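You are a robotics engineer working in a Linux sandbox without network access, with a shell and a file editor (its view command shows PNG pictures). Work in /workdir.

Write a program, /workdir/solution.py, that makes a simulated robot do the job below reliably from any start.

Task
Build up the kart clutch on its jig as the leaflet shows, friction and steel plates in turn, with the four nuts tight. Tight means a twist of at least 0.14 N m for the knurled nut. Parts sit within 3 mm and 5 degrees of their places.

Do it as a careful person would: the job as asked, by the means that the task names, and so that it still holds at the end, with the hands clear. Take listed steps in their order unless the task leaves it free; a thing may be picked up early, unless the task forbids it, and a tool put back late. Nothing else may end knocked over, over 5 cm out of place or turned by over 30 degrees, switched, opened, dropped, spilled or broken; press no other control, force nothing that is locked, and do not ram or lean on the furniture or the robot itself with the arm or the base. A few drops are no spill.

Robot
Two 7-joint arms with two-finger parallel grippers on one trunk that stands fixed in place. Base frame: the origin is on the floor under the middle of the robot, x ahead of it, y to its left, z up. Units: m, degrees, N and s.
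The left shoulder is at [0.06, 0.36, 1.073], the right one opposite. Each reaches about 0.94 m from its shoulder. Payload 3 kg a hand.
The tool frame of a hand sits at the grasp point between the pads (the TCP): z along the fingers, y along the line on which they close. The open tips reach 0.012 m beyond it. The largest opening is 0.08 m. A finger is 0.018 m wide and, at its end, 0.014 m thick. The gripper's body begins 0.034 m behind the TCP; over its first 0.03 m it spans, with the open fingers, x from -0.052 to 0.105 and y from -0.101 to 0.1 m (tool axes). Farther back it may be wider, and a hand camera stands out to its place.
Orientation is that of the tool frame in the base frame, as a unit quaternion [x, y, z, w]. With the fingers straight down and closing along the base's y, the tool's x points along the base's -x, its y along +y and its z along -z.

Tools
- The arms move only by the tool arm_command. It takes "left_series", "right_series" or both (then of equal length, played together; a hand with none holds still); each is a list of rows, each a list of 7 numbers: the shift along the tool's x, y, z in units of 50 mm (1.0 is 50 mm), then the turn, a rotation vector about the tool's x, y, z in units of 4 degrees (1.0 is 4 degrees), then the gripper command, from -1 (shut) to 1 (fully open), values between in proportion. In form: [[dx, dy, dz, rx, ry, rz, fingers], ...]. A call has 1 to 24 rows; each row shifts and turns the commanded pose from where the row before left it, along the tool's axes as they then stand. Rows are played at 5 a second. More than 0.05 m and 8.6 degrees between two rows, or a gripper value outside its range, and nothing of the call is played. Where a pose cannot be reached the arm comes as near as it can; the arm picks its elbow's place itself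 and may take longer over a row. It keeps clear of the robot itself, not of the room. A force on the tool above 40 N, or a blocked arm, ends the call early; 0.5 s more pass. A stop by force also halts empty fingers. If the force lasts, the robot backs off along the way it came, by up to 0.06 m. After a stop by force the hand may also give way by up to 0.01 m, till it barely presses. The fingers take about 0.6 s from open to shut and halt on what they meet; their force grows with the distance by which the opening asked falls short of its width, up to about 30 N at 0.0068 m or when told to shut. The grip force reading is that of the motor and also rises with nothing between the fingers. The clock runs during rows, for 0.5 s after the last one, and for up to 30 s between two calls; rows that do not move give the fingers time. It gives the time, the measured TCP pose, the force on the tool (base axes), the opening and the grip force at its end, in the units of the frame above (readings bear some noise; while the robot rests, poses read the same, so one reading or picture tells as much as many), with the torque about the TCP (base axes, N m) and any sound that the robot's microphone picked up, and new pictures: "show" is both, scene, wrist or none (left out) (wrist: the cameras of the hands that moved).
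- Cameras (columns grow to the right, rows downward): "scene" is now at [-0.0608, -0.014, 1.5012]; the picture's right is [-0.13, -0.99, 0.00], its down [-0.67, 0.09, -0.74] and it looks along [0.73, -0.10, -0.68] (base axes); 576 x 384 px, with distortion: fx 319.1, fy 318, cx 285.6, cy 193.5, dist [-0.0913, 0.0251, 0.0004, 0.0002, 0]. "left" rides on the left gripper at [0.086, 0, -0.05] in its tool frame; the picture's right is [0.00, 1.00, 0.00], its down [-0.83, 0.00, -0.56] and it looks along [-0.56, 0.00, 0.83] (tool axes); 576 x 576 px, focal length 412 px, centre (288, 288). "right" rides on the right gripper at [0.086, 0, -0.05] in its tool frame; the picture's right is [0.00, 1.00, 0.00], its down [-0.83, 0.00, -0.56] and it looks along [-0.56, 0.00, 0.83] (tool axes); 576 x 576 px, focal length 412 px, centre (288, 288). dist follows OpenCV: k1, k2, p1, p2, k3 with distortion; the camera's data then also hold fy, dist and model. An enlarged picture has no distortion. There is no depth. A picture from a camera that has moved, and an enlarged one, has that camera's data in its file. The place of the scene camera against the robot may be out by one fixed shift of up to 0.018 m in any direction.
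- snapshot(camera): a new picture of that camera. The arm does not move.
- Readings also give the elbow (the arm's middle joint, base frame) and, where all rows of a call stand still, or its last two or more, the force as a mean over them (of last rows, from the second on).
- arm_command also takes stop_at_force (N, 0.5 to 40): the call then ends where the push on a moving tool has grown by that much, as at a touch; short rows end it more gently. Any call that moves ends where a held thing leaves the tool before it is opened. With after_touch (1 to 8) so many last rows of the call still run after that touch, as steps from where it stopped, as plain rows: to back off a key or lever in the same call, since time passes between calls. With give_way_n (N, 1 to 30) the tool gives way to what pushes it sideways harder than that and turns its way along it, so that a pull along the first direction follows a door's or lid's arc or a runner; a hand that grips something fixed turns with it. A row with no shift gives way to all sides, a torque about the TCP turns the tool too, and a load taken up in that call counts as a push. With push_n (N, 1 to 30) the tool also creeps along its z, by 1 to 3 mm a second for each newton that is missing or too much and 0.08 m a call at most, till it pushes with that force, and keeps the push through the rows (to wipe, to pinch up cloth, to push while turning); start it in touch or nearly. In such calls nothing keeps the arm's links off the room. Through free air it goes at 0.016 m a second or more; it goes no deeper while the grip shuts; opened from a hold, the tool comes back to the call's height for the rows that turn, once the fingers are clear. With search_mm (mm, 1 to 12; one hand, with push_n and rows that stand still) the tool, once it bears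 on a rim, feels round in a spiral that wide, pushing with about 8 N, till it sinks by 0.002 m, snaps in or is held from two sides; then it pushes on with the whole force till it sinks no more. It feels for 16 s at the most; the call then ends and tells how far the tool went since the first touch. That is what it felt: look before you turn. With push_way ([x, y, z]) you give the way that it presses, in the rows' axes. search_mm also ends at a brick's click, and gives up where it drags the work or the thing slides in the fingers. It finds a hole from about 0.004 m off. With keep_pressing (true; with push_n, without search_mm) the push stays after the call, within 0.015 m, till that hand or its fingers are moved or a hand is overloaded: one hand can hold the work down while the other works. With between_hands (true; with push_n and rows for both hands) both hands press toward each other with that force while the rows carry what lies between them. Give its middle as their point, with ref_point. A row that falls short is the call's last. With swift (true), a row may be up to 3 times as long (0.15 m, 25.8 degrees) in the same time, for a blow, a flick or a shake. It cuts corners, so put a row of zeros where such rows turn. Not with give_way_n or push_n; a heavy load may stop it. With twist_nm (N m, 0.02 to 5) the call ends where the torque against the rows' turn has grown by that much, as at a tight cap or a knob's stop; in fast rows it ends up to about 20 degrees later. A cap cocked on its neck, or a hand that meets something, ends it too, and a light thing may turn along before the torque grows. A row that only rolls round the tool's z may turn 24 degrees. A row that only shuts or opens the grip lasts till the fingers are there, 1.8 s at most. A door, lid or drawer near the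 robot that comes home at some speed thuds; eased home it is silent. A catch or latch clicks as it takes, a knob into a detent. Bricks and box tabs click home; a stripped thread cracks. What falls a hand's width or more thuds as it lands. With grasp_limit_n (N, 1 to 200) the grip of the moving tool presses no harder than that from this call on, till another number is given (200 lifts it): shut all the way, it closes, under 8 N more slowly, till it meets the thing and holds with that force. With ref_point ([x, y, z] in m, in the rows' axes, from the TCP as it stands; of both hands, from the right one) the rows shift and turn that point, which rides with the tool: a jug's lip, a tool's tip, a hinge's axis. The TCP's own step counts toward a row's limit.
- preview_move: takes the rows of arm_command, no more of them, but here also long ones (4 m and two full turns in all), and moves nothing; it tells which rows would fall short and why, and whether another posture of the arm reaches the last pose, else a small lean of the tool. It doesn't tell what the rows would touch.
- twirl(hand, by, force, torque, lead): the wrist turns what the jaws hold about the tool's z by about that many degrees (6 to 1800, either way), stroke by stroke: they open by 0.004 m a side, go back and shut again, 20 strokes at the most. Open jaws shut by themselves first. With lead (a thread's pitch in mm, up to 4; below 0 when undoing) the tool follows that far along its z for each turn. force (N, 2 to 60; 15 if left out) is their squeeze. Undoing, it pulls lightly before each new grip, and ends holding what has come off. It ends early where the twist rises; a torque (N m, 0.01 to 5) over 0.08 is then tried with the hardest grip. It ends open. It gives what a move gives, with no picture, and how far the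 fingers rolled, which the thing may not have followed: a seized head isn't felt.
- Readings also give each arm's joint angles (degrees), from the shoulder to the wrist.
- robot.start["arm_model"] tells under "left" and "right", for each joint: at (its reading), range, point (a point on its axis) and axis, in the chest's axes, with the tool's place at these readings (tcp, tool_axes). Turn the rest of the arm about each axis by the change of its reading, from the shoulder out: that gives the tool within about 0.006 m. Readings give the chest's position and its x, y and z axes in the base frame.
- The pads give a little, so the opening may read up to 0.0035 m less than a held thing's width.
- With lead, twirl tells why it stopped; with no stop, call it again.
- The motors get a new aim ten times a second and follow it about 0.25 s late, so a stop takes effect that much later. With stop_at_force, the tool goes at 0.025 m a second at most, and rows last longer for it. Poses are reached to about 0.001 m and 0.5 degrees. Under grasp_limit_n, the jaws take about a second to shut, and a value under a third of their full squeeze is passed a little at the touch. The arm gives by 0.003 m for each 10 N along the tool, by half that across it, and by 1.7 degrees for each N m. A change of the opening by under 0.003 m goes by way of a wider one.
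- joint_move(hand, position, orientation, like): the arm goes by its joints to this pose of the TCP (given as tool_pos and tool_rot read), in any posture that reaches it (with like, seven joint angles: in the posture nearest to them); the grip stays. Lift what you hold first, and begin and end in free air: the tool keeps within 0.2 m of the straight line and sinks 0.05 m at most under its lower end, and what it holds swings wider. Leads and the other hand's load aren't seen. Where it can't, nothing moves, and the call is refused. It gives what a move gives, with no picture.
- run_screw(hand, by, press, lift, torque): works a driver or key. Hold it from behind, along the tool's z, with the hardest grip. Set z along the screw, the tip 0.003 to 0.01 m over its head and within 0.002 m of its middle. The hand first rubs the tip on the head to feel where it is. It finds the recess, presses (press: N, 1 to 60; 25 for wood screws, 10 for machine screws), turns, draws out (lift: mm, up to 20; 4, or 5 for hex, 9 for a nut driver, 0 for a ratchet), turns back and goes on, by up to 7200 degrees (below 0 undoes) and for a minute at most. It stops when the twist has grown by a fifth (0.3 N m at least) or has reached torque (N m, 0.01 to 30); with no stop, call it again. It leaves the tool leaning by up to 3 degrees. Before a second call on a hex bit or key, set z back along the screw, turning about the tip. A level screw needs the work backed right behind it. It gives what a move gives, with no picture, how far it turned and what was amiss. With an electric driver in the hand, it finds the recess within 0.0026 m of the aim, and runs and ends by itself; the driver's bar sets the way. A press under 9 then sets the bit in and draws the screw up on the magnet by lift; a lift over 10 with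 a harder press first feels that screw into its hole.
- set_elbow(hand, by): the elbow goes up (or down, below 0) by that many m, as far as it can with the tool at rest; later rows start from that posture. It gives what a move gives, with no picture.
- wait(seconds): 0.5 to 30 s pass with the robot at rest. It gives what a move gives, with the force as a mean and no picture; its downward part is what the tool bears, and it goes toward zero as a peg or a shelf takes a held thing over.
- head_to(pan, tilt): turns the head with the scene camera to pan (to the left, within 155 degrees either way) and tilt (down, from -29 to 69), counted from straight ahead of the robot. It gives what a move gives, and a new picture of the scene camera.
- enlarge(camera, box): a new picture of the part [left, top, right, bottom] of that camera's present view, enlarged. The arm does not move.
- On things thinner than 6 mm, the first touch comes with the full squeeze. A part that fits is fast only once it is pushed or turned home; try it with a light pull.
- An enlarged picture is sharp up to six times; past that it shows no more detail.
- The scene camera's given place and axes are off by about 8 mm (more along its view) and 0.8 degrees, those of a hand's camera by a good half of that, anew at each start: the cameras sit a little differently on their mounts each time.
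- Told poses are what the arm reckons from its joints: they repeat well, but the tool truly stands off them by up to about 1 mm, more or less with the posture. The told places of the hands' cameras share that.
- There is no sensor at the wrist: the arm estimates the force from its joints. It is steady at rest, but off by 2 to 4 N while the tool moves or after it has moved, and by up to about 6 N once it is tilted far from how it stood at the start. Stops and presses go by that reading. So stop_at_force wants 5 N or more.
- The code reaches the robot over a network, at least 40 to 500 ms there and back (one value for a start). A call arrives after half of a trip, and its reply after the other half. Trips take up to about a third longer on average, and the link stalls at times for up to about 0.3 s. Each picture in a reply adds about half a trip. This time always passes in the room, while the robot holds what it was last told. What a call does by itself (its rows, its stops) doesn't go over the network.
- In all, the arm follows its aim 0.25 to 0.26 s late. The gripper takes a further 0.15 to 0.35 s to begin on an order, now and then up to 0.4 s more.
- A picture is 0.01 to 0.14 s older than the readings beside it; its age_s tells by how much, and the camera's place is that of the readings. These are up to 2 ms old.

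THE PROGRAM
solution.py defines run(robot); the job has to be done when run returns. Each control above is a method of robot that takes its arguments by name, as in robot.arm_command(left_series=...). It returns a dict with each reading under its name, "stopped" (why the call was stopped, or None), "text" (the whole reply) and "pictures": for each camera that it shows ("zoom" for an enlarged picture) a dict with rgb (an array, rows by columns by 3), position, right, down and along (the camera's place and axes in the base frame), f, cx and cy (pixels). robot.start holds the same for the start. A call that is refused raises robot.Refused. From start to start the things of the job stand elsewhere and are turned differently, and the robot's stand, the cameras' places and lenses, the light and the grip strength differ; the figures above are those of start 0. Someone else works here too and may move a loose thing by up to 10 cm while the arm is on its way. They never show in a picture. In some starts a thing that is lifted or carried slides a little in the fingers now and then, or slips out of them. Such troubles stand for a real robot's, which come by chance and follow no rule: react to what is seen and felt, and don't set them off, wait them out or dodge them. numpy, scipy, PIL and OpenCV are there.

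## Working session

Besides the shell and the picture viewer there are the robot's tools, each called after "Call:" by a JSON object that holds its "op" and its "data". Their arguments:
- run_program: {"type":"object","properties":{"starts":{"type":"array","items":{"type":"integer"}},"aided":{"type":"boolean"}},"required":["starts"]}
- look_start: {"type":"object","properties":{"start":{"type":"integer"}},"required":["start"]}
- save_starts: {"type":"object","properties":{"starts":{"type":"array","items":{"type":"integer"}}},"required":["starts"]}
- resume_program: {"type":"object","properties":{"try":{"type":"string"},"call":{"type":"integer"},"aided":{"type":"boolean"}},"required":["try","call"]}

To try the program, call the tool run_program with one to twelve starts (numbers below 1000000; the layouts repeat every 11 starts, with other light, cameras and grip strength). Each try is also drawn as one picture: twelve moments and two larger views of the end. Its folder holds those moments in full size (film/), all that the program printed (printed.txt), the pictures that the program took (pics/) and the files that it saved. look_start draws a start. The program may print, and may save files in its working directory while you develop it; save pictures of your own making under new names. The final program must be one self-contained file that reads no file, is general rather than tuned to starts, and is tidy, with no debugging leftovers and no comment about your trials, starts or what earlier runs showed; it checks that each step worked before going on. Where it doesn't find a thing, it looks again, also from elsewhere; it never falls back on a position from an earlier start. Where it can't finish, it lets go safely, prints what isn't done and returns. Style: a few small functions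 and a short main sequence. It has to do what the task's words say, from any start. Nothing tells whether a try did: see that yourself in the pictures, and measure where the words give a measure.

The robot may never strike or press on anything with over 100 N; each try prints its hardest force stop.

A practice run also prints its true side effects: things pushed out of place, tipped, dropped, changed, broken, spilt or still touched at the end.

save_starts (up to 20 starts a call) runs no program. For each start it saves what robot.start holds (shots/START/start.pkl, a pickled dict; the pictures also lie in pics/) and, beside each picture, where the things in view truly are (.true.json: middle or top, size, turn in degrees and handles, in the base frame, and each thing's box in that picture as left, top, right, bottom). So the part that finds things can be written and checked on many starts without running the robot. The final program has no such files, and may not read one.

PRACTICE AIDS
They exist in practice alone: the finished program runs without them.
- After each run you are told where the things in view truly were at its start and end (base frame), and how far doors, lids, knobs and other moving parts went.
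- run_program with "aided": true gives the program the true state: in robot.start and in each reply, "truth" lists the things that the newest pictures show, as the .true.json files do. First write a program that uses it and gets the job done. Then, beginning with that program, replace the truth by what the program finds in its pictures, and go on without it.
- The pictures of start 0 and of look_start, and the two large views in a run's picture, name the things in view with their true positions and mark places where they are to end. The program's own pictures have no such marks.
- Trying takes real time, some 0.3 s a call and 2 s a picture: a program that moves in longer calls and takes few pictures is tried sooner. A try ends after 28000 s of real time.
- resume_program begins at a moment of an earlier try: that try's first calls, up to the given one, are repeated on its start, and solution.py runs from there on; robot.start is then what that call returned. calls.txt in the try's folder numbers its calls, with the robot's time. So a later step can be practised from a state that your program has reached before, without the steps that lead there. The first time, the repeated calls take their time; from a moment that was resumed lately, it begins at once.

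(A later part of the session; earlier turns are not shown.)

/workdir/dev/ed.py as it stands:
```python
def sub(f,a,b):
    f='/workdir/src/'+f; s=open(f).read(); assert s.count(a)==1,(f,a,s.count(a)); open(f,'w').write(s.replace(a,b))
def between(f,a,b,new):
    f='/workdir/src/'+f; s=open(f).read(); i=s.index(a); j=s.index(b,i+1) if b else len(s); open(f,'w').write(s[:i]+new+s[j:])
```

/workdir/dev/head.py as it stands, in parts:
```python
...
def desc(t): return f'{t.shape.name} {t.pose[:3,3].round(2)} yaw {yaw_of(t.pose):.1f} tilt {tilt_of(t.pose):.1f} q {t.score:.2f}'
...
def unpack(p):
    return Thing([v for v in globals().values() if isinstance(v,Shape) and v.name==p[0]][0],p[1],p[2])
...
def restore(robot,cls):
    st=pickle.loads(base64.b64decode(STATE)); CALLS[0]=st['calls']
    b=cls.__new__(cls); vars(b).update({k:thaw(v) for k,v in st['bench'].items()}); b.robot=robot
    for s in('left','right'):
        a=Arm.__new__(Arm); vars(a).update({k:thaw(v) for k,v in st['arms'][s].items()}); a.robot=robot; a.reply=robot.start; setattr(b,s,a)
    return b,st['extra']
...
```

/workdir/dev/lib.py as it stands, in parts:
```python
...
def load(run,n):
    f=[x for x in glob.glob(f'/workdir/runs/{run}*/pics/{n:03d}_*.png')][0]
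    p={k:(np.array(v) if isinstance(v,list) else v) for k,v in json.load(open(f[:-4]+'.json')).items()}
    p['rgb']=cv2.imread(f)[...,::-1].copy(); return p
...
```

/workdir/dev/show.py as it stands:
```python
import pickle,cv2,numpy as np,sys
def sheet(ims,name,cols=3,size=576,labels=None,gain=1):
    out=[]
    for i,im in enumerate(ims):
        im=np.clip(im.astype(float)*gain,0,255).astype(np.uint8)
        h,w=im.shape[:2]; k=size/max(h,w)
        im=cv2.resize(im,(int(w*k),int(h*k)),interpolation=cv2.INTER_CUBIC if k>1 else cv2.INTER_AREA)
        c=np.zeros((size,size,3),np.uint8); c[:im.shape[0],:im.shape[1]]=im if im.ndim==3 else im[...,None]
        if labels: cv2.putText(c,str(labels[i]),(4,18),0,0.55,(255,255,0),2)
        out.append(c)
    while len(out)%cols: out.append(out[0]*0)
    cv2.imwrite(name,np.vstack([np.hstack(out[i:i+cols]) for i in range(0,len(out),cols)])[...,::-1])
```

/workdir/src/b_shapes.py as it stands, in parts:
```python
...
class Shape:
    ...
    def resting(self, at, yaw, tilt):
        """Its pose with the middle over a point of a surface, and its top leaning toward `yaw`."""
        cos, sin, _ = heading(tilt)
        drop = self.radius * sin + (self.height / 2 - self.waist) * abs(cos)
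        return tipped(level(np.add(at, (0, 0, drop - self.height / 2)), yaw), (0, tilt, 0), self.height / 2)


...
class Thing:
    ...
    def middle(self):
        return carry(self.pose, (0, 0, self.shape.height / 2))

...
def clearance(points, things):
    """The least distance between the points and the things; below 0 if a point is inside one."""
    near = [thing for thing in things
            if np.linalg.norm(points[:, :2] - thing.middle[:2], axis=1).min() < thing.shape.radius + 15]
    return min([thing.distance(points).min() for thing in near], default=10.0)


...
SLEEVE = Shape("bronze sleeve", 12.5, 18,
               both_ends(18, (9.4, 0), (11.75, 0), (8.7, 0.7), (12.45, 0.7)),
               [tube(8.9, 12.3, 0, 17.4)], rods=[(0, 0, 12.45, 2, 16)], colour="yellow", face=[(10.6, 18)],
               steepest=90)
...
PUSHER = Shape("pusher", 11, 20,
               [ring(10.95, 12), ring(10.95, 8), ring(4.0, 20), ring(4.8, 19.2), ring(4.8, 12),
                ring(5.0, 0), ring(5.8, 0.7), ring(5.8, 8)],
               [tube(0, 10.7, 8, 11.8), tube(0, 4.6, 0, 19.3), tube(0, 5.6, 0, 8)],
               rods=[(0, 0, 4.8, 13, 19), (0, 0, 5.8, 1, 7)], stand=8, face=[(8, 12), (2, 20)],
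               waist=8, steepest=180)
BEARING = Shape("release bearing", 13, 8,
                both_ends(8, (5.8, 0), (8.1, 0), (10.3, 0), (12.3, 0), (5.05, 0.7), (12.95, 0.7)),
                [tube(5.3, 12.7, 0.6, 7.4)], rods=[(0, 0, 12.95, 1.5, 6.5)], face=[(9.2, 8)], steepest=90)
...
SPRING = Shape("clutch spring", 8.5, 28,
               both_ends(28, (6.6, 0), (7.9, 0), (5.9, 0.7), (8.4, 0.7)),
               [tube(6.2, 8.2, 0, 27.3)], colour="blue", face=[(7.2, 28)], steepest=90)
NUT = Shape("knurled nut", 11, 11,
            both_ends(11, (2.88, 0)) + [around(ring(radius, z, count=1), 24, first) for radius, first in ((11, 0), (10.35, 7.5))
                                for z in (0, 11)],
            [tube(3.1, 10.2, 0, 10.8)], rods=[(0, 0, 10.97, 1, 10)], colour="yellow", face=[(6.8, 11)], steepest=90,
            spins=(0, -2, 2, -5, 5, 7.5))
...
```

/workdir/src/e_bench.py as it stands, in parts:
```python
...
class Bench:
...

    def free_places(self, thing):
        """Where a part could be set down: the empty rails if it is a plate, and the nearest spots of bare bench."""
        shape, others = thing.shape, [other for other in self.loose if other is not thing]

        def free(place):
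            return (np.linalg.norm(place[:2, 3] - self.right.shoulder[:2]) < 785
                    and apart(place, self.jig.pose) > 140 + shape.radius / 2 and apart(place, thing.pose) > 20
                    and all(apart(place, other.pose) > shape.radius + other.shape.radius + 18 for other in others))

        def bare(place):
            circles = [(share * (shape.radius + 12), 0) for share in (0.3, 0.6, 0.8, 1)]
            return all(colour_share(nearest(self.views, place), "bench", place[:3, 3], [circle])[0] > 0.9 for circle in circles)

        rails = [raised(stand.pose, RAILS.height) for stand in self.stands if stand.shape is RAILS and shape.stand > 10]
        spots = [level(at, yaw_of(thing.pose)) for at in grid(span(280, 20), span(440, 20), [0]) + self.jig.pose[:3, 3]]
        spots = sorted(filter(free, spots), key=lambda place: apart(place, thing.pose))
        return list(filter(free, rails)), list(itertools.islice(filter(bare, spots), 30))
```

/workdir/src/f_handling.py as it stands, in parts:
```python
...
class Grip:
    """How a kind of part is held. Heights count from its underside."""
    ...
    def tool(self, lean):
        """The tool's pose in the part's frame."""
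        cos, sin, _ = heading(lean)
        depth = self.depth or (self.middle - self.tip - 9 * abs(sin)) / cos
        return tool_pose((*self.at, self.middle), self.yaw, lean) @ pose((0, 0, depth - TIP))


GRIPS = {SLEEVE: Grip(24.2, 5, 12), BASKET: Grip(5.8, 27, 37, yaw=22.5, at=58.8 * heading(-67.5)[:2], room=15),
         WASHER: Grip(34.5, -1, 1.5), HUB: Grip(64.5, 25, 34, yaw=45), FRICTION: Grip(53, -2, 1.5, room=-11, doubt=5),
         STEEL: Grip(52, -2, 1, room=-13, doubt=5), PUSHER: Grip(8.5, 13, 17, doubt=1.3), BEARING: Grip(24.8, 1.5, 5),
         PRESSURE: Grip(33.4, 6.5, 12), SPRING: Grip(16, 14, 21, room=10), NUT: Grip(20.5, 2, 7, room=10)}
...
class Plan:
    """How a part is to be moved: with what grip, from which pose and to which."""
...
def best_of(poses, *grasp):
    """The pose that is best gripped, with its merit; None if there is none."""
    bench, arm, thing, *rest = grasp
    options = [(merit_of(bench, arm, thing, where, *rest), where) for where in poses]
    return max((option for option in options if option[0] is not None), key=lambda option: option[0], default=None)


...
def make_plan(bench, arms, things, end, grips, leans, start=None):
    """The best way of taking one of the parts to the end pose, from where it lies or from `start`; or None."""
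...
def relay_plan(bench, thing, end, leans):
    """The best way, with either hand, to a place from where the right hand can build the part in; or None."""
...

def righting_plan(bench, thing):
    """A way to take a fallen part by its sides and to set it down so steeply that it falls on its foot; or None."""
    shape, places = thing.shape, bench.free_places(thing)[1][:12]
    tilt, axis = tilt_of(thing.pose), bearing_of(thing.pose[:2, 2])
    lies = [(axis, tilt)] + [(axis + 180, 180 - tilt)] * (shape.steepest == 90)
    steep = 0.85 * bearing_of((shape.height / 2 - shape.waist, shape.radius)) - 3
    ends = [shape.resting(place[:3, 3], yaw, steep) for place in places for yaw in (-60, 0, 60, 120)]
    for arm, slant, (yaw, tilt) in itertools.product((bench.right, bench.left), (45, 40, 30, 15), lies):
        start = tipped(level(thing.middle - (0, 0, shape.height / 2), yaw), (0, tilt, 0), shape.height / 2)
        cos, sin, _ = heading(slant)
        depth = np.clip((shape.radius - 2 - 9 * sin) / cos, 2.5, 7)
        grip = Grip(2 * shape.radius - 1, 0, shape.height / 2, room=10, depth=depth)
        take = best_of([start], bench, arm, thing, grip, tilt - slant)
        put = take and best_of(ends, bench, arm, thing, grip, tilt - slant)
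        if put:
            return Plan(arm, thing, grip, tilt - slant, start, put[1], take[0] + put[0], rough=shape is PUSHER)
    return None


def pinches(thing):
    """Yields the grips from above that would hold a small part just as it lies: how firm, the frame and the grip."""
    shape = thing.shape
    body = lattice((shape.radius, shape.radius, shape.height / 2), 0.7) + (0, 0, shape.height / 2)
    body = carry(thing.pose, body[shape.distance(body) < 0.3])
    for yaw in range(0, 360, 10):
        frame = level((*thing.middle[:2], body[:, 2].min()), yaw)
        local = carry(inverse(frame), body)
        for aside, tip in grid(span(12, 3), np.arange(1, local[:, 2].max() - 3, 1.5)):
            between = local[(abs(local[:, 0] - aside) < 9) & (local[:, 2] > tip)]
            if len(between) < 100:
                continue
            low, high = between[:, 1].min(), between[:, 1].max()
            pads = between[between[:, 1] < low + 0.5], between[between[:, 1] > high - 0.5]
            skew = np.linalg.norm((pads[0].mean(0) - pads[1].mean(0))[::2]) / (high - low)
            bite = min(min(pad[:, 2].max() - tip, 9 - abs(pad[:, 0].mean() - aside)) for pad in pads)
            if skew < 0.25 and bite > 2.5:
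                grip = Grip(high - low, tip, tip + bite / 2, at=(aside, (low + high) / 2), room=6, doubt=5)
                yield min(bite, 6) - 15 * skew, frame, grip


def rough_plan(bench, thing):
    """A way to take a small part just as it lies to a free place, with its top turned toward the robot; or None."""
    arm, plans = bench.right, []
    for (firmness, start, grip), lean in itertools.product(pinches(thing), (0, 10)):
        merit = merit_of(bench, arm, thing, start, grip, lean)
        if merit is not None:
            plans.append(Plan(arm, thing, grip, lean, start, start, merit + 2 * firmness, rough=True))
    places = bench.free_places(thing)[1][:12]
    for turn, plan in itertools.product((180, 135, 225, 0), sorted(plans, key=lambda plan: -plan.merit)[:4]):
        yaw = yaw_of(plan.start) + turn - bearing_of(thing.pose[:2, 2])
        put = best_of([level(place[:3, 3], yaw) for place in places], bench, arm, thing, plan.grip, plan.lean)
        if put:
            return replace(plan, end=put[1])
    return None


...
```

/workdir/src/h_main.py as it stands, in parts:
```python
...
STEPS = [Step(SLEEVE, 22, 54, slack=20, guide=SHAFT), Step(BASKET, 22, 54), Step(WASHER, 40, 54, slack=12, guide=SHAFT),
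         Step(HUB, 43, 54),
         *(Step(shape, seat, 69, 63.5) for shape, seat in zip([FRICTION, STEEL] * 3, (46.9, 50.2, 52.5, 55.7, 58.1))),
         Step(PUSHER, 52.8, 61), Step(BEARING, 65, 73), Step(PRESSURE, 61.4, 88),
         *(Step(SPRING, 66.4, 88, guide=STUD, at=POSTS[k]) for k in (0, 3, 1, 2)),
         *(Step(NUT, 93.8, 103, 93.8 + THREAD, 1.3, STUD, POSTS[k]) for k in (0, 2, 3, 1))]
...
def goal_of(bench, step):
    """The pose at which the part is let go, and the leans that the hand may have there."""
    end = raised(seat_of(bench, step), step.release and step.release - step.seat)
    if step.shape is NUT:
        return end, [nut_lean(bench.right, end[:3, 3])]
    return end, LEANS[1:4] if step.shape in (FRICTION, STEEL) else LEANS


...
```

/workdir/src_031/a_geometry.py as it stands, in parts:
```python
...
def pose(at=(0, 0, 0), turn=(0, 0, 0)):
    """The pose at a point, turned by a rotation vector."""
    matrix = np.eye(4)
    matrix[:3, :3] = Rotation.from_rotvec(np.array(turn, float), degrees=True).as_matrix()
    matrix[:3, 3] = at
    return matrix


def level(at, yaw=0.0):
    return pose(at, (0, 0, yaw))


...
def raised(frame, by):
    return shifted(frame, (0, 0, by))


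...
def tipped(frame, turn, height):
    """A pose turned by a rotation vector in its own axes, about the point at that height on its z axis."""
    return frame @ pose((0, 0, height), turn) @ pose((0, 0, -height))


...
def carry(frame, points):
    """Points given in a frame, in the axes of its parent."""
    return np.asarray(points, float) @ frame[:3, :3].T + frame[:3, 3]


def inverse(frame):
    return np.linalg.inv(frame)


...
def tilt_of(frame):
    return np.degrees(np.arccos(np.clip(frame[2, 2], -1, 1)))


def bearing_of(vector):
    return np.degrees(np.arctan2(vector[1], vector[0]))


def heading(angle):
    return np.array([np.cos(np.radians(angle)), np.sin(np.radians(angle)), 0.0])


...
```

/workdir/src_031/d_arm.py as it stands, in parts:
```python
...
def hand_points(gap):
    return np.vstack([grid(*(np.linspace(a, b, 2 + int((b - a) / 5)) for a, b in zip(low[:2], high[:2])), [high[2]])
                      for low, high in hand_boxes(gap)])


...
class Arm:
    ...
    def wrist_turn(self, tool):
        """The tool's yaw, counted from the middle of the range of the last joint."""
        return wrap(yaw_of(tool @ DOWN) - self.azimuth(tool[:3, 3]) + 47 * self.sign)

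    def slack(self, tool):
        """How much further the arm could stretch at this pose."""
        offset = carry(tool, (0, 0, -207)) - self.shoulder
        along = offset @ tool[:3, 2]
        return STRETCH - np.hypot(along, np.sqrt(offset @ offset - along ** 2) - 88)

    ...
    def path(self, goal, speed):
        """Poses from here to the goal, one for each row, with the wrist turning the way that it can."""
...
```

```bash
cd /workdir; cat > dev/plans2.py <<'E'
exec(open('/workdir/dev/lib.py').read())
class R: pass
def bench_of(run,ck):
    global STATE
    STATE=base64.b64encode(open(f'/workdir/runs/{run}/ck_{ck}.pkl','rb').read()); r=R(); r.start=None
    b=restore(r,Bench)[0]; b.failed_grips=[]; b.first_views=b.views
    return b
def show(p):
    if not p: return None
    return f"{p.arm.side} lean {p.lean:.0f} merit {p.merit:.1f} w{p.grip.width:.1f} tool tilt {[round(180-tilt_of(w@p.grip.tool(p.lean))) for w in (p.start,p.end)]} end {p.end[:3,3].round()} tilt {tilt_of(p.end):.0f}"
def plan_for(b,t):
    step=next(s for s in STEPS[len(b.built):] if s.shape is t.shape); end,leans=goal_of(b,step); t0=time.time()
    b.loose.append(t)
    if tilt_of(t.pose)>65: out='right '+str(show(righting_plan(b,t)))
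    else:
        p=make_plan(b,[b.right],[t],end,[GRIPS[t.shape]],leans)
        out='direct '+show(p) if p else 'relay '+str(show(relay_plan(b,t,end,leans)))
    if 'None' in out and not t.shape.large: out+=f' {time.time()-t0:.0f}s rough '+str(show(rough_plan(b,t)))
    b.loose.remove(t)
    return out+f' {time.time()-t0:.0f}s'
if __name__=='__main__':
  if sys.argv[1]=='a':
   for run,ck,f in [('027_start12',10,'12'),('027_start13',2,'13'),('027_start19',5,'19'),('027_start14',17,'14'),('027_start16',9,'16'),('027_start16',9,'_030_start16'),('027_start13',2,'_028_start13')]+[(f'031_start{s}',c,f'_031_start{s}') for s,c in [(38,2),(40,9),(41,9),(42,9),(43,5),(44,9)]]:
    b=bench_of(run,ck); t=unpack(pickle.load(open(f'/workdir/tmp/stray{f}.pkl','rb')))
    old=min((o for o in b.loose if o.shape is t.shape),key=lambda o:np.linalg.norm(o.pose[:2,3]-b.right.shoulder[:2])); b.loose.remove(old)
    print(f,desc(t),plan_for(b,t),flush=True)
  else:
   for shape,ck,tilts in [(SLEEVE,0,[90]),(PUSHER,9,[51,131]),(BEARING,10,[90]),(SPRING,12,[90]),(NUT,16,[90])]:
    b=bench_of('026_start23',ck); old=[o for o in b.loose if o.shape is shape][0]; b.loose.remove(old)
    for tilt in tilts:
     for yaw in (0,45,90,135,180,270)[:6 if shape is PUSHER else 4]:
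        t=Thing(shape,shape.resting((*old.pose[:2,3]+(0,-30*(shape is PUSHER)),b.z),yaw,tilt))
        print(shape.name,t.middle,tilt,yaw,plan_for(b,t),flush=True)
E
export OMP_NUM_THREADS=1; (timeout 500 python3 dev/plans2.py a > tmp/pa.txt 2>&1 & timeout 500 python3 dev/plans2.py b > tmp/pb.txt 2>&1; wait); cat tmp/pa.txt tmp/pb.txt
```

```text
12 release bearing [ 836.08 -170.31  810.09] yaw 1.0 tilt 27.9 q 0.59 relay None 20s rough right lean 10 merit 19.4 w26.3 tool tilt [10, 10] end [ 675. -191.  740.] tilt 0 22s
13 thrust washer [ 816.25 -177.87  785.76] yaw 1.1 tilt 26.3 q 0.78 direct right lean 14 merit 4.3 w34.5 tool tilt [13, 14] end [ 835. -170.  780.] tilt 0 0s
19 steel plate [ 834.01 -213.85  806.69] yaw -0.5 tilt 19.0 q 0.60 direct right lean 4 merit 13.2 w52.0 tool tilt [19, 4] end [ 835. -170.  804.] tilt 0 0s
14 knurled nut [ 815.16 -204.95  816.92] yaw 2.7 tilt 89.3 q 0.66 right None 0s rough right lean 10 merit 18.8 w11.4 tool tilt [10, 10] end [ 754. -331.  740.] tilt 0 3s
16 pusher [ 733.87 -126.68  759.74] yaw -2.4 tilt 51.4 q 0.63 direct right lean 4 merit 19.9 w8.5 tool tilt [47, 4] end [ 836. -171.  792.] tilt 0 0s
_030_start16 pusher [ 734.06 -126.46  759.68] yaw -2.2 tilt 51.2 q 0.64 direct right lean 4 merit 19.9 w8.5 tool tilt [47, 4] end [ 836. -171.  792.] tilt 0 0s
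_028_start13 thrust washer [ 816.03 -177.93  785.84] yaw 1.0 tilt 26.1 q 0.77 direct right lean 10 merit 7.3 w34.5 tool tilt [17, 10] end [ 835. -170.  780.] tilt 0 0s
_031_start38 thrust washer [ 738.81 -225.62  745.36] yaw 0.3 tilt 19.9 q 0.79 direct right lean 18 merit -2.2 w34.5 tool tilt [14, 18] end [ 835. -170.  779.] tilt 0 0s
_031_start40 pusher [ 749.67 -128.45  755.74] yaw -23.3 tilt 132.2 q 0.54 right None 0s rough right lean 10 merit 7.1 w20.3 tool tilt [10, 10] end [714.  30. 739.] tilt 0 3s
_031_start41 pusher [ 806.78 -172.21  804.56] yaw -33.5 tilt 142.1 q 0.47 right None 0s rough None 4s
_031_start42 pusher [ 805.15 -173.5   803.31] yaw 19.5 tilt 137.9 q 0.50 right None 0s rough None 4s
_031_start43 steel plate [ 779.99 -249.15  776.2 ] yaw 8.6 tilt 42.5 q 0.81 direct right lean 4 merit 13.3 w52.0 tool tilt [39, 4] end [ 835. -169.  803.] tilt 0 0s
_031_start44 pusher [ 841.46 -199.6   807.02] yaw -9.8 tilt 139.7 q 0.43 right None 0s rough right lean 10 merit 17.0 w20.5 tool tilt [10, 10] end [ 755. -311.  740.] tilt 0 3s
bronze sleeve [754.08 -86.7  752.1 ] 90 0 right right lean 60 merit 16.1 w24.0 tool tilt [30, 17] end [ 608. -210.  748.] tilt 43 0s
bronze sleeve [754.08 -86.7  752.1 ] 90 45 right None 0s rough right lean 10 merit 18.7 w30.2 tool tilt [10, 10] end [594. -10. 739.] tilt 0 3s
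bronze sleeve [754.08 -86.7  752.1 ] 90 90 right None 0s rough right lean 0 merit 24.2 w17.5 tool tilt [0, 0] end [594. -10. 739.] tilt 0 3s
bronze sleeve [754.08 -86.7  752.1 ] 90 135 right None 0s rough right lean 10 merit 18.7 w30.2 tool tilt [10, 10] end [594. -10. 739.] tilt 0 3s
pusher [ 721.99 -164.28  749.41] 51 0 relay None 20s rough right lean 10 merit 15.8 w21.0 tool tilt [10, 10] end [ 594. -150.  739.] tilt 0 23s
pusher [ 721.99 -164.28  749.41] 51 45 relay None 19s rough right lean 10 merit 14.8 w20.3 tool tilt [10, 10] end [674. -70. 739.] tilt 0 22s
pusher [ 721.99 -164.28  749.41] 51 90 relay left lean -42 merit 2.3 w8.5 tool tilt [23, 42] end [ 614. -170.  739.] tilt 0 2s
pusher [ 721.99 -164.28  749.41] 51 135 relay right lean -42 merit 14.2 w8.5 tool tilt [9, 42] end [ 614. -170.  739.] tilt 0 3s
pusher [ 721.99 -164.28  749.41] 51 180 relay right lean -42 merit 14.6 w8.5 tool tilt [9, 42] end [ 614. -170.  739.] tilt 0 3s
pusher [ 721.99 -164.28  749.41] 51 270 relay right lean -35 merit 11.7 w8.5 tool tilt [26, 35] end [ 674. -190.  739.] tilt 0 2s
pusher [ 721.99 -164.28  749.21] 131 0 right None 0s rough right lean 0 merit 16.4 w11.2 tool tilt [0, 0] end [654. -50. 739.] tilt 0 3s
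pusher [ 721.99 -164.28  749.21] 131 45 right None 0s rough right lean 10 merit 15.3 w11.5 tool tilt [10, 10] end [674. -50. 739.] tilt 0 3s
pusher [ 721.99 -164.28  749.21] 131 90 right None 0s rough right lean 10 merit 17.5 w20.4 tool tilt [10, 10] end [674. -50. 739.] tilt 0 3s
pusher [ 721.99 -164.28  749.21] 131 135 right None 0s rough right lean 10 merit 14.1 w21.5 tool tilt [10, 10] end [ 674. -290.  739.] tilt 0 3s
pusher [ 721.99 -164.28  749.21] 131 180 right None 0s rough right lean 10 merit 15.1 w21.0 tool tilt [10, 10] end [ 674. -290.  739.] tilt 0 3s
pusher [ 721.99 -164.28  749.21] 131 270 right None 0s rough right lean 10 merit 16.7 w20.4 tool tilt [10, 10] end [ 614. -210.  739.] tilt 0 3s
release bearing [ 693.99 -229.63  752.6 ] 90 0 right right lean 50 merit 20.4 w25.0 tool tilt [40, 9] end [ 671. -310.  750.] tilt 59 0s
release bearing [ 693.99 -229.63  752.6 ] 90 45 right right lean 50 merit 22.8 w25.0 tool tilt [40, 9] end [ 671. -310.  750.] tilt 59 0s
release bearing [ 693.99 -229.63  752.6 ] 90 90 right right lean 50 merit 16.4 w25.0 tool tilt [40, 9] end [ 671. -310.  750.] tilt 59 0s
release bearing [ 693.99 -229.63  752.6 ] 90 135 right right lean 50 merit 23.6 w25.0 tool tilt [40, 9] end [ 671. -310.  750.] tilt 59 0s
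clutch spring [ 650.64 -157.21  748.1 ] 90 0 right right lean 50 merit 23.2 w16.0 tool tilt [40, 26] end [ 668. -210.  743.] tilt 24 0s
clutch spring [ 650.64 -157.21  748.1 ] 90 45 right right lean 50 merit 9.5 w16.0 tool tilt [40, 26] end [ 668. -210.  743.] tilt 24 0s
clutch spring [ 650.64 -157.21  748.1 ] 90 90 right right lean 50 merit 18.4 w16.0 tool tilt [40, 26] end [ 688. -210.  743.] tilt 24 0s
clutch spring [ 650.64 -157.21  748.1 ] 90 135 right right lean 50 merit 24.0 w16.0 tool tilt [40, 26] end [ 688. -210.  743.] tilt 24 0s
knurled nut [ 609.37 -307.29  750.6 ] 90 0 right right lean 50 merit 24.6 w21.0 tool tilt [40, 1] end [ 610. -370.  748.] tilt 51 0s
knurled nut [ 609.37 -307.29  750.6 ] 90 45 right right lean 50 merit 18.5 w21.0 tool tilt [40, 1] end [ 610. -370.  748.] tilt 51 0s
knurled nut [ 609.37 -307.29  750.6 ] 90 90 right right lean 50 merit 23.5 w21.0 tool tilt [40, 1] end [ 610. -370.  748.] tilt 51 0s
knurled nut [ 609.37 -307.29  750.6 ] 90 135 right right lean 50 merit 23.6 w21.0 tool tilt [40, 1] end [ 610. -370.  748.] tilt 51 0s
```

```bash
cd /workdir; cat > dev/plans3.py <<'E'
__name__='x'
exec(open('/workdir/dev/plans2.py').read())
def why(bench, arm, thing, where, grip, lean):
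    tool, hand = where @ grip.tool(lean), hand_points(grip.width + max(grip.room, 0))
    points = carry(raised(tool, 2), hand)
    lowest, body = points[:, 2].min() - 2 - bench.z, points[hand[:, 2] < -25, 2].min() - bench.z
    room = clearance(points, [other for other in (*bench.loose, *bench.built, bench.jig) if other is not thing])
    return f'slack {arm.slack(tool):.0f} wrist {arm.wrist_turn(tool):.0f} low {lowest:.1f} body {body:.1f} room {room:.1f}'
b=bench_of('026_start23',9); shape=PUSHER; old=[o for o in b.loose if o.shape is shape][0]; b.loose.remove(old)
print([(t.shape.name,t.middle[:2].round()) for t in b.loose], b.right.shoulder)
for at in [(722,-164),(674,-290)]:
  for yaw in (0,45,90,135,180,225,270):
    t=Thing(shape,shape.resting((*at,b.z),yaw,131))
    for slant in (40,30):
        cos, sin, _ = heading(slant); depth = np.clip((shape.radius - 2 - 9 * sin) / cos, 2.5, 7)
        grip = Grip(2 * shape.radius - 1, 0, shape.height / 2, room=10, depth=depth)
        print(at,yaw,slant,why(b,b.right,t,t.pose,grip,131-slant),'| put',why(b,b.right,t,shape.resting((*at,b.z),yaw,64.7),grip,131-slant))
    b.loose.append(t); print('   ',show(righting_plan(b,t))); b.loose.remove(t)
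E
python3 dev/plans3.py
```

```text
[('pressure plate', array([850.,  28.])), ('knurled nut', array([ 609., -307.])), ('knurled nut', array([615., -60.])), ('knurled nut', array([ 613., -104.])), ('knurled nut', array([ 643., -240.])), ('clutch spring', array([ 651., -157.])), ('clutch spring', array([710., -85.])), ('clutch spring', array([724., -42.])), ('clutch spring', array([ 669., -117.])), ('release bearing', array([ 694., -230.]))] [  59.7 -360.  1073. ]
(722, -164) 0 40 slack -51 wrist -63 low 0.6 body 9.6 room -2.0 | put slack 166 wrist -64 low 3.0 body 5.5 room 2.6
(722, -164) 0 30 slack -11 wrist -63 low 0.6 body 20.5 room -3.7 | put slack 177 wrist -64 low -16.9 body -14.9 room 2.2
    None
(722, -164) 45 40 slack -40 wrist -19 low 0.6 body 9.6 room -6.8 | put slack 161 wrist -18 low 3.0 body 5.5 room -3.1
(722, -164) 45 30 slack -3 wrist -19 low 0.6 body 20.5 room -2.2 | put slack 172 wrist -18 low -16.9 body -14.9 room 4.5
    None
(722, -164) 90 40 slack 41 wrist 26 low 0.6 body 9.6 room -6.9 | put slack 115 wrist 27 low 3.0 body 5.5 room -3.2
(722, -164) 90 30 slack 59 wrist 26 low 0.6 body 20.5 room -2.9 | put slack 114 wrist 27 low -16.9 body -14.9 room -3.7
    None
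(722, -164) 135 40 slack 137 wrist 71 low 0.6 body 9.6 room -0.6 | put slack 47 wrist 72 low 3.0 body 5.5 room -4.2
(722, -164) 135 30 slack 132 wrist 71 low 0.6 body 20.5 room -0.5 | put slack 24 wrist 72 low -16.9 body -14.9 room -4.0
    None
(722, -164) 180 40 slack 180 wrist 116 low 0.6 body 9.6 room -0.4 | put slack 3 wrist 117 low 3.0 body 5.5 room -4.2
(722, -164) 180 30 slack 170 wrist 116 low 0.6 body 20.5 room 0.2 | put slack -36 wrist 117 low -16.9 body -14.9 room -3.9
    None
(722, -164) 225 40 slack 175 wrist 162 low 0.6 body 9.6 room 2.5 | put slack 10 wrist 161 low 3.0 body 5.5 room -2.5
(722, -164) 225 30 slack 165 wrist 162 low 0.6 body 20.5 room 9.2 | put slack -26 wrist 161 low -16.9 body -14.9 room -3.9
    None
(722, -164) 270 40 slack 114 wrist -153 low 0.6 body 9.6 room -6.8 | put slack 65 wrist -154 low 3.0 body 5.5 room -2.2
(722, -164) 270 30 slack 115 wrist -153 low 0.6 body 20.5 room -3.1 | put slack 48 wrist -154 low -16.9 body -14.9 room -3.8
    None
(674, -290) 0 40 slack 16 wrist -53 low 0.6 body 9.6 room 12.3 | put slack 236 wrist -54 low 3.0 body 5.5 room 10.3
(674, -290) 0 30 slack 57 wrist -53 low 0.6 body 20.5 room 12.6 | put slack 245 wrist -54 low -16.9 body -14.9 room 7.0
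    None
(674, -290) 45 40 slack 44 wrist -9 low 0.6 body 9.6 room 2.5 | put slack 223 wrist -8 low 3.0 body 5.5 room 17.8
(674, -290) 45 30 slack 78 wrist -9 low 0.6 body 20.5 room 11.6 | put slack 233 wrist -8 low -16.9 body -14.9 room 17.4
    None
(674, -290) 90 40 slack 132 wrist 36 low 0.6 body 9.6 room 2.5 | put slack 170 wrist 37 low 3.0 body 5.5 room 19.0
(674, -290) 90 30 slack 146 wrist 36 low 0.6 body 20.5 room 10.5 | put slack 164 wrist 37 low -16.9 body -14.9 room 17.1
    None
(674, -290) 135 40 slack 220 wrist 81 low 0.6 body 9.6 room 0.0 | put slack 105 wrist 82 low 3.0 body 5.5 room 31.3
(674, -290) 135 30 slack 214 wrist 81 low 0.6 body 20.5 room 9.7 | put slack 77 wrist 82 low -16.9 body -14.9 room 23.5
    None
(674, -290) 180 40 slack 246 wrist 126 low 0.6 body 9.6 room -1.2 | put slack 72 wrist 127 low 3.0 body 5.5 room 14.5
(674, -290) 180 30 slack 240 wrist 126 low 0.6 body 20.5 room 9.7 | put slack 32 wrist 127 low -16.9 body -14.9 room 12.5
    None
(674, -290) 225 40 slack 235 wrist 172 low 0.6 body 9.6 room 5.5 | put slack 91 wrist 171 low 3.0 body 5.5 room -1.8
(674, -290) 225 30 slack 226 wrist 172 low 0.6 body 20.5 room 9.7 | put slack 57 wrist 171 low -16.9 body -14.9 room 8.1
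    None
(674, -290) 270 40 slack 161 wrist -143 low 0.6 body 9.6 room 15.0 | put slack 150 wrist -144 low 3.0 body 5.5 room 12.4
(674, -290) 270 30 slack 168 wrist -143 low 0.6 body 20.5 room 18.5 | put slack 138 wrist -144 low -16.9 body -14.9 room 9.1
    None
```

```bash
cd /workdir; cat dev/ed.py; python3 - <<'E'
import sys; sys.path.insert(0,'dev')
from ed import *
f='src/f_handling.py'
between(f,'def righting_plan','def pinches','''def righting_plan(bench, thing):
    """A way to take a fallen part by its sides and to set it down so steeply that it falls on its foot; or None."""
    shape, places = thing.shape, bench.free_places(thing, 50)[1][:12] + bench.free_places(thing)[1][:6]
    tilt, axis = tilt_of(thing.pose), bearing_of(thing.pose[:2, 2])
    lies = [(axis, tilt)] + [(axis + 180, 180 - tilt)] * (shape.steepest == 90)
    balance = bearing_of((shape.height / 2 - shape.waist, shape.radius))
    for arm, share, slant, (yaw, tilt) in itertools.product((bench.right, bench.left), (0.85, 0.94), (40, 30, 15), lies):
        start = tipped(level(thing.middle - (0, 0, shape.height / 2), yaw), (0, tilt, 0), shape.height / 2)
        ends = [shape.resting(place[:3, 3], way, share * balance - 3) for place in places for way in (-60, 0, 60, 120)]
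        cos, sin, _ = heading(slant)
        depth = np.clip((shape.radius - 2 - 9 * sin) / cos, 2.5, 7)
        grip = Grip(2 * shape.radius - 1, 0, shape.height / 2, room=10, depth=depth)
        take = best_of([start], bench, arm, thing, grip, tilt - slant)
        put = take and best_of(ends, bench, arm, thing, grip, tilt - slant)
        if put:
            return Plan(arm, thing, grip, tilt - slant, start, put[1], take[0] + put[0], rough=shape is PUSHER)
    return None


''')
sub(f,'''    places = bench.free_places(thing)[1][:12]
    for turn, plan''','''    places = next(filter(None, (bench.free_places(thing, margin)[1][:12] for margin in (80, 50, 18))), [])
    for turn, plan''')
f='src/e_bench.py'
sub(f,'def free_places(self, thing):','def free_places(self, thing, margin=18.0):')
sub(f,'shape.radius + other.shape.radius + 18 for','shape.radius + other.shape.radius + margin for')
E
grep -n "def pinches" -B3 -A2 src/f_handling.py
cat > dev/plans4.py <<'E'
__name__='x'
exec(open('/workdir/dev/plans2.py').read())
def chain(b,t):
    step=next(s for s in STEPS[len(b.built):] if s.shape is t.shape); end,leans=goal_of(b,step); out=[]
    for k in range(6):
        b.loose.append(t)
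        p=make_plan(b,[b.right],[t],end,[GRIPS[t.shape]],leans) if tilt_of(t.pose)<=65 else None
        if p: out.append('direct '+show(p)); b.loose.remove(t); break
        fallen=tilt_of(t.pose)>65
        p=righting_plan(b,t) if fallen else relay_plan(b,t,end,leans); kind='right' if fallen else 'relay'
        if not p: p=rough_plan(b,t); kind='rough'
        out.append(kind+' '+str(show(p))); b.loose.remove(t)
        if not p: break
        if kind=='rough': t=Thing(t.shape,p.end@inverse(p.start)@t.pose)
        elif kind=='right' and t.shape is PUSHER: t=Thing(t.shape,t.shape.resting((*p.end[:2,3],b.z),bearing_of(p.end[:2,2]),51))
        else: t=Thing(t.shape,level((*p.end[:2,3],b.z)))
    return '\n      '.join(out)
if sys.argv[1]=='a':
  for run,ck,f in [('031_start40',9,'_031_start40'),('031_start44',9,'_031_start44'),('027_start14',17,'14')]:
    b=bench_of(run,ck); t=unpack(pickle.load(open(f'/workdir/tmp/stray{f}.pkl','rb')))
    old=min((o for o in b.loose if o.shape is t.shape),key=lambda o:np.linalg.norm(o.pose[:2,3]-b.right.shoulder[:2])); b.loose.remove(old)
    print(f,desc(t),'\n     ',chain(b,t),flush=True)
  b=bench_of('026_start23',0); old=[o for o in b.loose if o.shape is SLEEVE][0]; b.loose.remove(old)
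  for yaw in (45,90): print('sleeve',yaw,'\n     ',chain(b,Thing(SLEEVE,SLEEVE.resting((*old.pose[:2,3],b.z),yaw,90))),flush=True)
else:
  for run in ('026_start23','031_start41','031_start42'):
    b=bench_of(run,9); old=[o for o in b.loose if o.shape is PUSHER][0]; b.loose.remove(old)
    for yaw in (0,150):
        t=Thing(PUSHER,PUSHER.resting((*old.pose[:2,3]+(0,-30),b.z),yaw,131))
        print(run,t.middle,yaw,'\n     ',chain(b,t),flush=True)
E
export OMP_NUM_THREADS=1; (timeout 500 python3 dev/plans4.py a > tmp/pa.txt 2>&1 & timeout 500 python3 dev/plans4.py b > tmp/pb.txt 2>&1; wait); cat tmp/pa.txt tmp/pb.txt
```

```text
def sub(f,a,b):
    f='/workdir/src/'+f; s=open(f).read(); assert s.count(a)==1,(f,a,s.count(a)); open(f,'w').write(s.replace(a,b))
def between(f,a,b,new):
    f='/workdir/src/'+f; s=open(f).read(); i=s.index(a); j=s.index(b,i+1) if b else len(s); open(f,'w').write(s[:i]+new+s[j:])
244-    return None
245-
246-
247:def pinches(thing):
248-    """Yields the grips from above that would hold a small part just as it lies: how firm, the frame and the grip."""
249-    shape = thing.shape
_031_start40 pusher [ 749.67 -128.45  755.74] yaw -23.3 tilt 132.2 q 0.54 
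      rough right lean 10 merit 7.1 w20.3 tool tilt [10, 10] end [714.  30. 739.] tilt 0
      rough right lean 0 merit 23.5 w21.1 tool tilt [0, 0] end [734. -50. 739.] tilt 0
      rough right lean 0 merit 23.6 w21.1 tool tilt [0, 0] end [714. -50. 739.] tilt 0
      rough right lean 0 merit 23.5 w21.1 tool tilt [0, 0] end [754. -30. 739.] tilt 0
      rough right lean 0 merit 23.5 w21.1 tool tilt [0, 0] end [734. -50. 739.] tilt 0
      rough right lean 0 merit 23.6 w21.1 tool tilt [0, 0] end [714. -50. 739.] tilt 0
_031_start44 pusher [ 841.46 -199.6   807.02] yaw -9.8 tilt 139.7 q 0.43 
      rough right lean 10 merit 17.0 w20.5 tool tilt [10, 10] end [ 755. -311.  740.] tilt 0
      rough right lean 0 merit 23.3 w22.2 tool tilt [0, 0] end [ 775. -331.  740.] tilt 0
      rough right lean 0 merit 23.3 w22.2 tool tilt [0, 0] end [ 755. -311.  740.] tilt 0
      rough right lean 0 merit 23.3 w22.2 tool tilt [0, 0] end [ 775. -331.  740.] tilt 0
      rough right lean 0 merit 23.3 w22.2 tool tilt [0, 0] end [ 755. -311.  740.] tilt 0
      rough right lean 0 merit 23.3 w22.2 tool tilt [0, 0] end [ 775. -331.  740.] tilt 0
14 knurled nut [ 815.16 -204.95  816.92] yaw 2.7 tilt 89.3 q 0.66 
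      rough right lean 10 merit 18.8 w11.4 tool tilt [10, 10] end [ 754. -331.  740.] tilt 0
      right right lean 49 merit 23.2 w21.0 tool tilt [40, 2] end [ 790. -351.  748.] tilt 51
      direct right lean 0 merit 24.6 w20.5 tool tilt [0, 0] end [ 815. -190.  840.] tilt 0
sleeve 45 
      rough right lean 10 merit 18.7 w30.2 tool tilt [10, 10] end [594. -10. 739.] tilt 0
      right right lean 50 merit 23.3 w24.0 tool tilt [40, 7] end [591. 125. 748.] tilt 43
      direct right lean 7 merit 23.2 w24.2 tool tilt [7, 7] end [ 834. -170.  762.] tilt 0
sleeve 90 
      rough right lean 0 merit 24.2 w17.5 tool tilt [0, 0] end [594. -10. 739.] tilt 0
      right right lean 50 merit 23.3 w24.0 tool tilt [40, 7] end [591. 125. 748.] tilt 43
      direct right lean 7 merit 23.2 w24.2 tool tilt [7, 7] end [ 834. -170.  762.] tilt 0
026_start23 [ 721.99 -164.28  749.21] 0 
      rough right lean 0 merit 16.4 w11.2 tool tilt [0, 0] end [654. -50. 739.] tilt 0
      rough right lean 0 merit 24.1 w21.0 tool tilt [0, 0] end [634. -10. 739.] tilt 0
      rough right lean 0 merit 24.1 w21.0 tool tilt [0, 0] end [614. -10. 739.] tilt 0
      rough right lean 0 merit 24.1 w21.0 tool tilt [0, 0] end [594. -10. 739.] tilt 0
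      rough right lean 0 merit 24.1 w21.0 tool tilt [0, 0] end [634. -10. 739.] tilt 0
      rough right lean 0 merit 24.1 w21.0 tool tilt [0, 0] end [614. -10. 739.] tilt 0
026_start23 [ 721.99 -164.28  749.21] 150 
      rough right lean 10 merit 15.3 w21.0 tool tilt [10, 10] end [ 674. -290.  739.] tilt 0
      rough right lean 0 merit 24.3 w21.0 tool tilt [0, 0] end [ 754. -350.  739.] tilt 0
      rough right lean 0 merit 24.3 w21.0 tool tilt [0, 0] end [ 794. -370.  739.] tilt 0
      rough right lean 0 merit 24.3 w21.0 tool tilt [0, 0] end [ 774. -370.  739.] tilt 0
      rough right lean 0 merit 24.3 w21.0 tool tilt [0, 0] end [ 774. -350.  739.] tilt 0
      rough right lean 0 merit 24.3 w21.0 tool tilt [0, 0] end [ 794. -370.  739.] tilt 0
031_start41 [ 735.01 -165.13  749.41] 0 
      rough right lean 10 merit 15.0 w11.2 tool tilt [10, 10] end [635. -70. 740.] tilt 0
      rough right lean 0 merit 23.7 w20.4 tool tilt [0, 0] end [595.  90. 740.] tilt 0
      rough right lean 0 merit 24.0 w21.0 tool tilt [0, 0] end [715. -70. 740.] tilt 0
      rough right lean 0 merit 24.1 w21.0 tool tilt [0, 0] end [ 635. -230.  740.] tilt 0
      rough right lean 0 merit 24.2 w21.0 tool tilt [0, 0] end [ 655. -310.  740.] tilt 0
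      rough right lean 0 merit 24.3 w21.0 tool tilt [0, 0] end [ 615. -330.  740.] tilt 0
031_start41 [ 735.01 -165.13  749.41] 150 
      rough right lean 10 merit 10.3 w11.2 tool tilt [10, 10] end [ 755. -310.  740.] tilt 0
      rough right lean 0 merit 24.3 w21.0 tool tilt [0, 0] end [ 795. -350.  740.] tilt 0
      rough right lean 0 merit 24.3 w21.0 tool tilt [0, 0] end [ 815. -370.  740.] tilt 0
      rough right lean 0 merit 24.3 w21.0 tool tilt [0, 0] end [ 815. -350.  740.] tilt 0
      rough right lean 0 merit 24.3 w21.0 tool tilt [0, 0] end [ 815. -370.  740.] tilt 0
      rough right lean 0 merit 24.3 w21.0 tool tilt [0, 0] end [ 815. -350.  740.] tilt 0
031_start42 [ 724.57 -173.72  749.31] 0 
      rough right lean 10 merit 16.5 w11.2 tool tilt [10, 10] end [ 594. -132.  739.] tilt 0
      rough right lean 0 merit 24.1 w21.0 tool tilt [0, 0] end [ 594. -312.  739.] tilt 0
      rough right lean 0 merit 24.3 w21.0 tool tilt [0, 0] end [ 734. -352.  739.] tilt 0
      rough right lean 0 merit 24.3 w21.0 tool tilt [0, 0] end [ 774. -352.  739.] tilt 0
      rough right lean 0 merit 24.3 w21.0 tool tilt [0, 0] end [ 814. -352.  739.] tilt 0
      rough right lean 0 merit 24.3 w21.0 tool tilt [0, 0] end [ 794. -352.  739.] tilt 0
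031_start42 [ 724.57 -173.72  749.31] 150 
      rough right lean 10 merit 15.0 w21.9 tool tilt [10, 10] end [ 594. -172.  739.] tilt 0
      rough right lean 0 merit 24.2 w21.0 tool tilt [0, 0] end [ 594. -312.  739.] tilt 0
      rough right lean 0 merit 24.3 w21.0 tool tilt [0, 0] end [ 734. -352.  739.] tilt 0
      rough right lean 0 merit 24.3 w21.0 tool tilt [0, 0] end [ 774. -352.  739.] tilt 0
      rough right lean 0 merit 24.3 w21.0 tool tilt [0, 0] end [ 814. -352.  739.] tilt 0
      rough right lean 0 merit 24.3 w21.0 tool tilt [0, 0] end [ 794. -352.  739.] tilt 0Traceback (most recent call last):
  File "<stdin>", line 4, in <module>
  File "/workdir/dev/ed.py", line 4, in between
    f='/workdir/src/'+f; s=open(f).read(); i=s.index(a); j=s.index(b,i+1) if b else len(s); open(f,'w').write(s[:i]+new+s[j:])
                           ~~~~^^^
FileNotFoundError: [Errno 2] No such file or directory: '/workdir/src/src/f_handling.py'
```

```bash
cd /workdir; python3 - <<'E'
import sys; sys.path.insert(0,'dev')
from ed import *
f='f_handling.py'
between(f,'def righting_plan','def pinches','''def righting_plan(bench, thing):
    """A way to take a fallen part by its sides and to set it down so steeply that it falls on its foot; or None."""
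    shape, places = thing.shape, bench.free_places(thing, 60)[1][:12] + bench.free_places(thing)[1][:6]
    tilt, axis = tilt_of(thing.pose), bearing_of(thing.pose[:2, 2])
    lies = [(axis, tilt)] + [(axis + 180, 180 - tilt)] * (shape.steepest == 90)
    balance = bearing_of((shape.height / 2 - shape.waist, shape.radius))
    for arm, share, slant, (yaw, tilt) in itertools.product((bench.right, bench.left), (0.85, 0.94), (40, 30, 15), lies):
        start = tipped(level(thing.middle - (0, 0, shape.height / 2), yaw), (0, tilt, 0), shape.height / 2)
        ends = [shape.resting(place[:3, 3], way, share * balance - 3) for place in places for way in (-60, 0, 60, 120)]
        cos, sin, _ = heading(slant)
        depth = np.clip((shape.radius - 2 - 9 * sin) / cos, 2.5, 7)
        grip = Grip(2 * shape.radius - 1, 0, shape.height / 2, room=10, depth=depth)
        take = best_of([start], bench, arm, thing, grip, tilt - slant)
        put = take and best_of(ends, bench, arm, thing, grip, tilt - slant)
        if put:
            return Plan(arm, thing, grip, tilt - slant, start, put[1], take[0] + put[0], rough=shape is PUSHER)
    return None


''')
sub(f,'''    places = bench.free_places(thing)[1][:12]
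    for turn, plan''','''    places = next(filter(None, (bench.free_places(thing, margin)[1][:12] for margin in (90, 60, 18))), [])
    for turn, plan''')
f='e_bench.py'
sub(f,'def free_places(self, thing):','def free_places(self, thing, margin=18.0):')
sub(f,'shape.radius + other.shape.radius + 18 for','shape.radius + other.shape.radius + margin for')
E
export OMP_NUM_THREADS=1; (timeout 500 python3 dev/plans4.py a > tmp/pa.txt 2>&1 & timeout 500 python3 dev/plans4.py b > tmp/pb.txt 2>&1; wait); cat tmp/pa.txt tmp/pb.txt
```

```text
_031_start40 pusher [ 749.67 -128.45  755.74] yaw -23.3 tilt 132.2 q 0.54 
      rough right lean 10 merit 7.1 w20.3 tool tilt [10, 10] end [ 794. -310.  739.] tilt 0
      right right lean 92 merit 10.7 w21.0 tool tilt [40, 20] end [ 825. -350.  747.] tilt 72
      rough right lean 0 merit 24.3 w21.0 tool tilt [0, 0] end [ 774. -350.  739.] tilt 0
      direct right lean 4 merit 19.0 w8.5 tool tilt [47, 4] end [ 835. -170.  792.] tilt 0
_031_start44 pusher [ 841.46 -199.6   807.02] yaw -9.8 tilt 139.7 q 0.43 
      rough right lean 10 merit 17.0 w20.5 tool tilt [10, 10] end [ 755. -311.  740.] tilt 0
      rough right lean 0 merit 23.3 w22.2 tool tilt [0, 0] end [ 775. -331.  740.] tilt 0
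      rough right lean 0 merit 23.3 w22.2 tool tilt [0, 0] end [ 755. -311.  740.] tilt 0
      rough right lean 0 merit 23.3 w22.2 tool tilt [0, 0] end [ 775. -331.  740.] tilt 0
      rough right lean 0 merit 23.3 w22.2 tool tilt [0, 0] end [ 755. -311.  740.] tilt 0
      rough right lean 0 merit 23.3 w22.2 tool tilt [0, 0] end [ 775. -331.  740.] tilt 0
14 knurled nut [ 815.16 -204.95  816.92] yaw 2.7 tilt 89.3 q 0.66 
      rough right lean 10 merit 18.8 w11.4 tool tilt [10, 10] end [ 754. -331.  740.] tilt 0
      right right lean 49 merit 23.2 w21.0 tool tilt [40, 2] end [ 790. -351.  748.] tilt 51
      direct right lean 0 merit 24.6 w20.5 tool tilt [0, 0] end [ 815. -190.  840.] tilt 0
sleeve 45 
      rough right lean 10 merit 18.7 w30.2 tool tilt [10, 10] end [ 794. -470.  739.] tilt 0
      right right lean 50 merit 18.8 w24.0 tool tilt [40, 7] end [ 808. -450.  748.] tilt 43
      direct right lean 7 merit 23.2 w24.2 tool tilt [7, 7] end [ 834. -170.  762.] tilt 0
sleeve 90 
      rough right lean 0 merit 24.2 w17.5 tool tilt [0, 0] end [ 794. -470.  739.] tilt 0
      right right lean 50 merit 18.8 w24.0 tool tilt [40, 7] end [ 808. -450.  748.] tilt 43
      direct right lean 7 merit 23.2 w24.2 tool tilt [7, 7] end [ 834. -170.  762.] tilt 0
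026_start23 [ 721.99 -164.28  749.21] 0 
      rough right lean 0 merit 16.4 w11.2 tool tilt [0, 0] end [614.  70. 739.] tilt 0
      right right lean 91 merit 23.3 w21.0 tool tilt [40, 19] end [589. 142. 747.] tilt 72
      relay left lean 14 merit 21.1 w8.5 tool tilt [37, 14] end [594. 110. 739.] tilt 0
      direct right lean 4 merit 20.6 w8.5 tool tilt [4, 4] end [ 834. -170.  792.] tilt 0
026_start23 [ 721.99 -164.28  749.21] 150 
      rough right lean 10 merit 15.3 w21.0 tool tilt [10, 10] end [ 794. -370.  739.] tilt 0
      right right lean 91 merit 23.2 w21.0 tool tilt [40, 19] end [ 764. -370.  747.] tilt 72
      relay right lean -35 merit 15.7 w8.5 tool tilt [16, 35] end [ 754. -350.  739.] tilt 0
      direct right lean 4 merit 20.6 w8.5 tool tilt [4, 4] end [ 834. -170.  792.] tilt 0
031_start41 [ 735.01 -165.13  749.41] 0 
      rough right lean 10 merit 15.0 w11.2 tool tilt [10, 10] end [ 595. -370.  740.] tilt 0
      right right lean 91 merit 23.1 w21.0 tool tilt [40, 19] end [ 606. -350.  748.] tilt 72
      direct right lean 4 merit 20.4 w8.5 tool tilt [47, 4] end [ 836. -170.  793.] tilt 0
031_start41 [ 735.01 -165.13  749.41] 150 
      rough right lean 10 merit 10.3 w11.2 tool tilt [10, 10] end [ 835. -350.  740.] tilt 0
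      right right lean 91 merit 23.2 w21.0 tool tilt [40, 19] end [ 826. -370.  748.] tilt 72
      rough right lean 0 merit 24.3 w21.0 tool tilt [0, 0] end [ 815. -350.  740.] tilt 0
      direct right lean 4 merit 19.0 w8.5 tool tilt [47, 4] end [ 836. -170.  793.] tilt 0
031_start42 [ 724.57 -173.72  749.31] 0 
      rough right lean 10 merit 16.5 w11.2 tool tilt [10, 10] end [594.  28. 739.] tilt 0
      right right lean 91 merit 23.5 w21.0 tool tilt [40, 19] end [ 765. -352.  747.] tilt 72
      relay right lean -35 merit 15.7 w8.5 tool tilt [16, 35] end [ 754. -372.  739.] tilt 0
      direct right lean 4 merit 20.7 w8.5 tool tilt [4, 4] end [ 835. -172.  792.] tilt 0
031_start42 [ 724.57 -173.72  749.31] 150 
      rough right lean 10 merit 15.0 w21.9 tool tilt [10, 10] end [ 734. -412.  739.] tilt 0
      right right lean 91 merit 22.4 w21.0 tool tilt [40, 19] end [ 745. -372.  747.] tilt 72
      relay right lean -28 merit 16.0 w8.5 tool tilt [23, 28] end [ 734. -352.  739.] tilt 0
      direct right lean 4 merit 20.7 w8.5 tool tilt [4, 4] end [ 835. -172.  792.] tilt 0
```

```bash
cd /workdir; grep -n "def righting_plan" -A20 src/f_handling.py; ls runs | tail -3
```

```text
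228:def righting_plan(bench, thing):
229-    """A way to take a fallen part by its sides and to set it down so steeply that it falls on its foot; or None."""
230-    shape, places = thing.shape, bench.free_places(thing, 60)[1][:12] + bench.free_places(thing)[1][:6]
231-    tilt, axis = tilt_of(thing.pose), bearing_of(thing.pose[:2, 2])
232-    lies = [(axis, tilt)] + [(axis + 180, 180 - tilt)] * (shape.steepest == 90)
233-    balance = bearing_of((shape.height / 2 - shape.waist, shape.radius))
234-    for arm, share, slant, (yaw, tilt) in itertools.product((bench.right, bench.left), (0.85, 0.94), (40, 30, 15), lies):
235-        start = tipped(level(thing.middle - (0, 0, shape.height / 2), yaw), (0, tilt, 0), shape.height / 2)
236-        ends = [shape.resting(place[:3, 3], way, share * balance - 3) for place in places for way in (-60, 0, 60, 120)]
237-        cos, sin, _ = heading(slant)
238-        depth = np.clip((shape.radius - 2 - 9 * sin) / cos, 2.5, 7)
239-        grip = Grip(2 * shape.radius - 1, 0, shape.height / 2, room=10, depth=depth)
240-        take = best_of([start], bench, arm, thing, grip, tilt - slant)
241-        put = take and best_of(ends, bench, arm, thing, grip, tilt - slant)
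242-        if put:
243-            return Plan(arm, thing, grip, tilt - slant, start, put[1], take[0] + put[0], rough=shape is PUSHER)
244-    return None
245-
246-
247-def pinches(thing):
248-    """Yields the grips from above that would hold a small part just as it lies: how firm, the frame and the grip."""
031_start44
031_start45
031_start46
```

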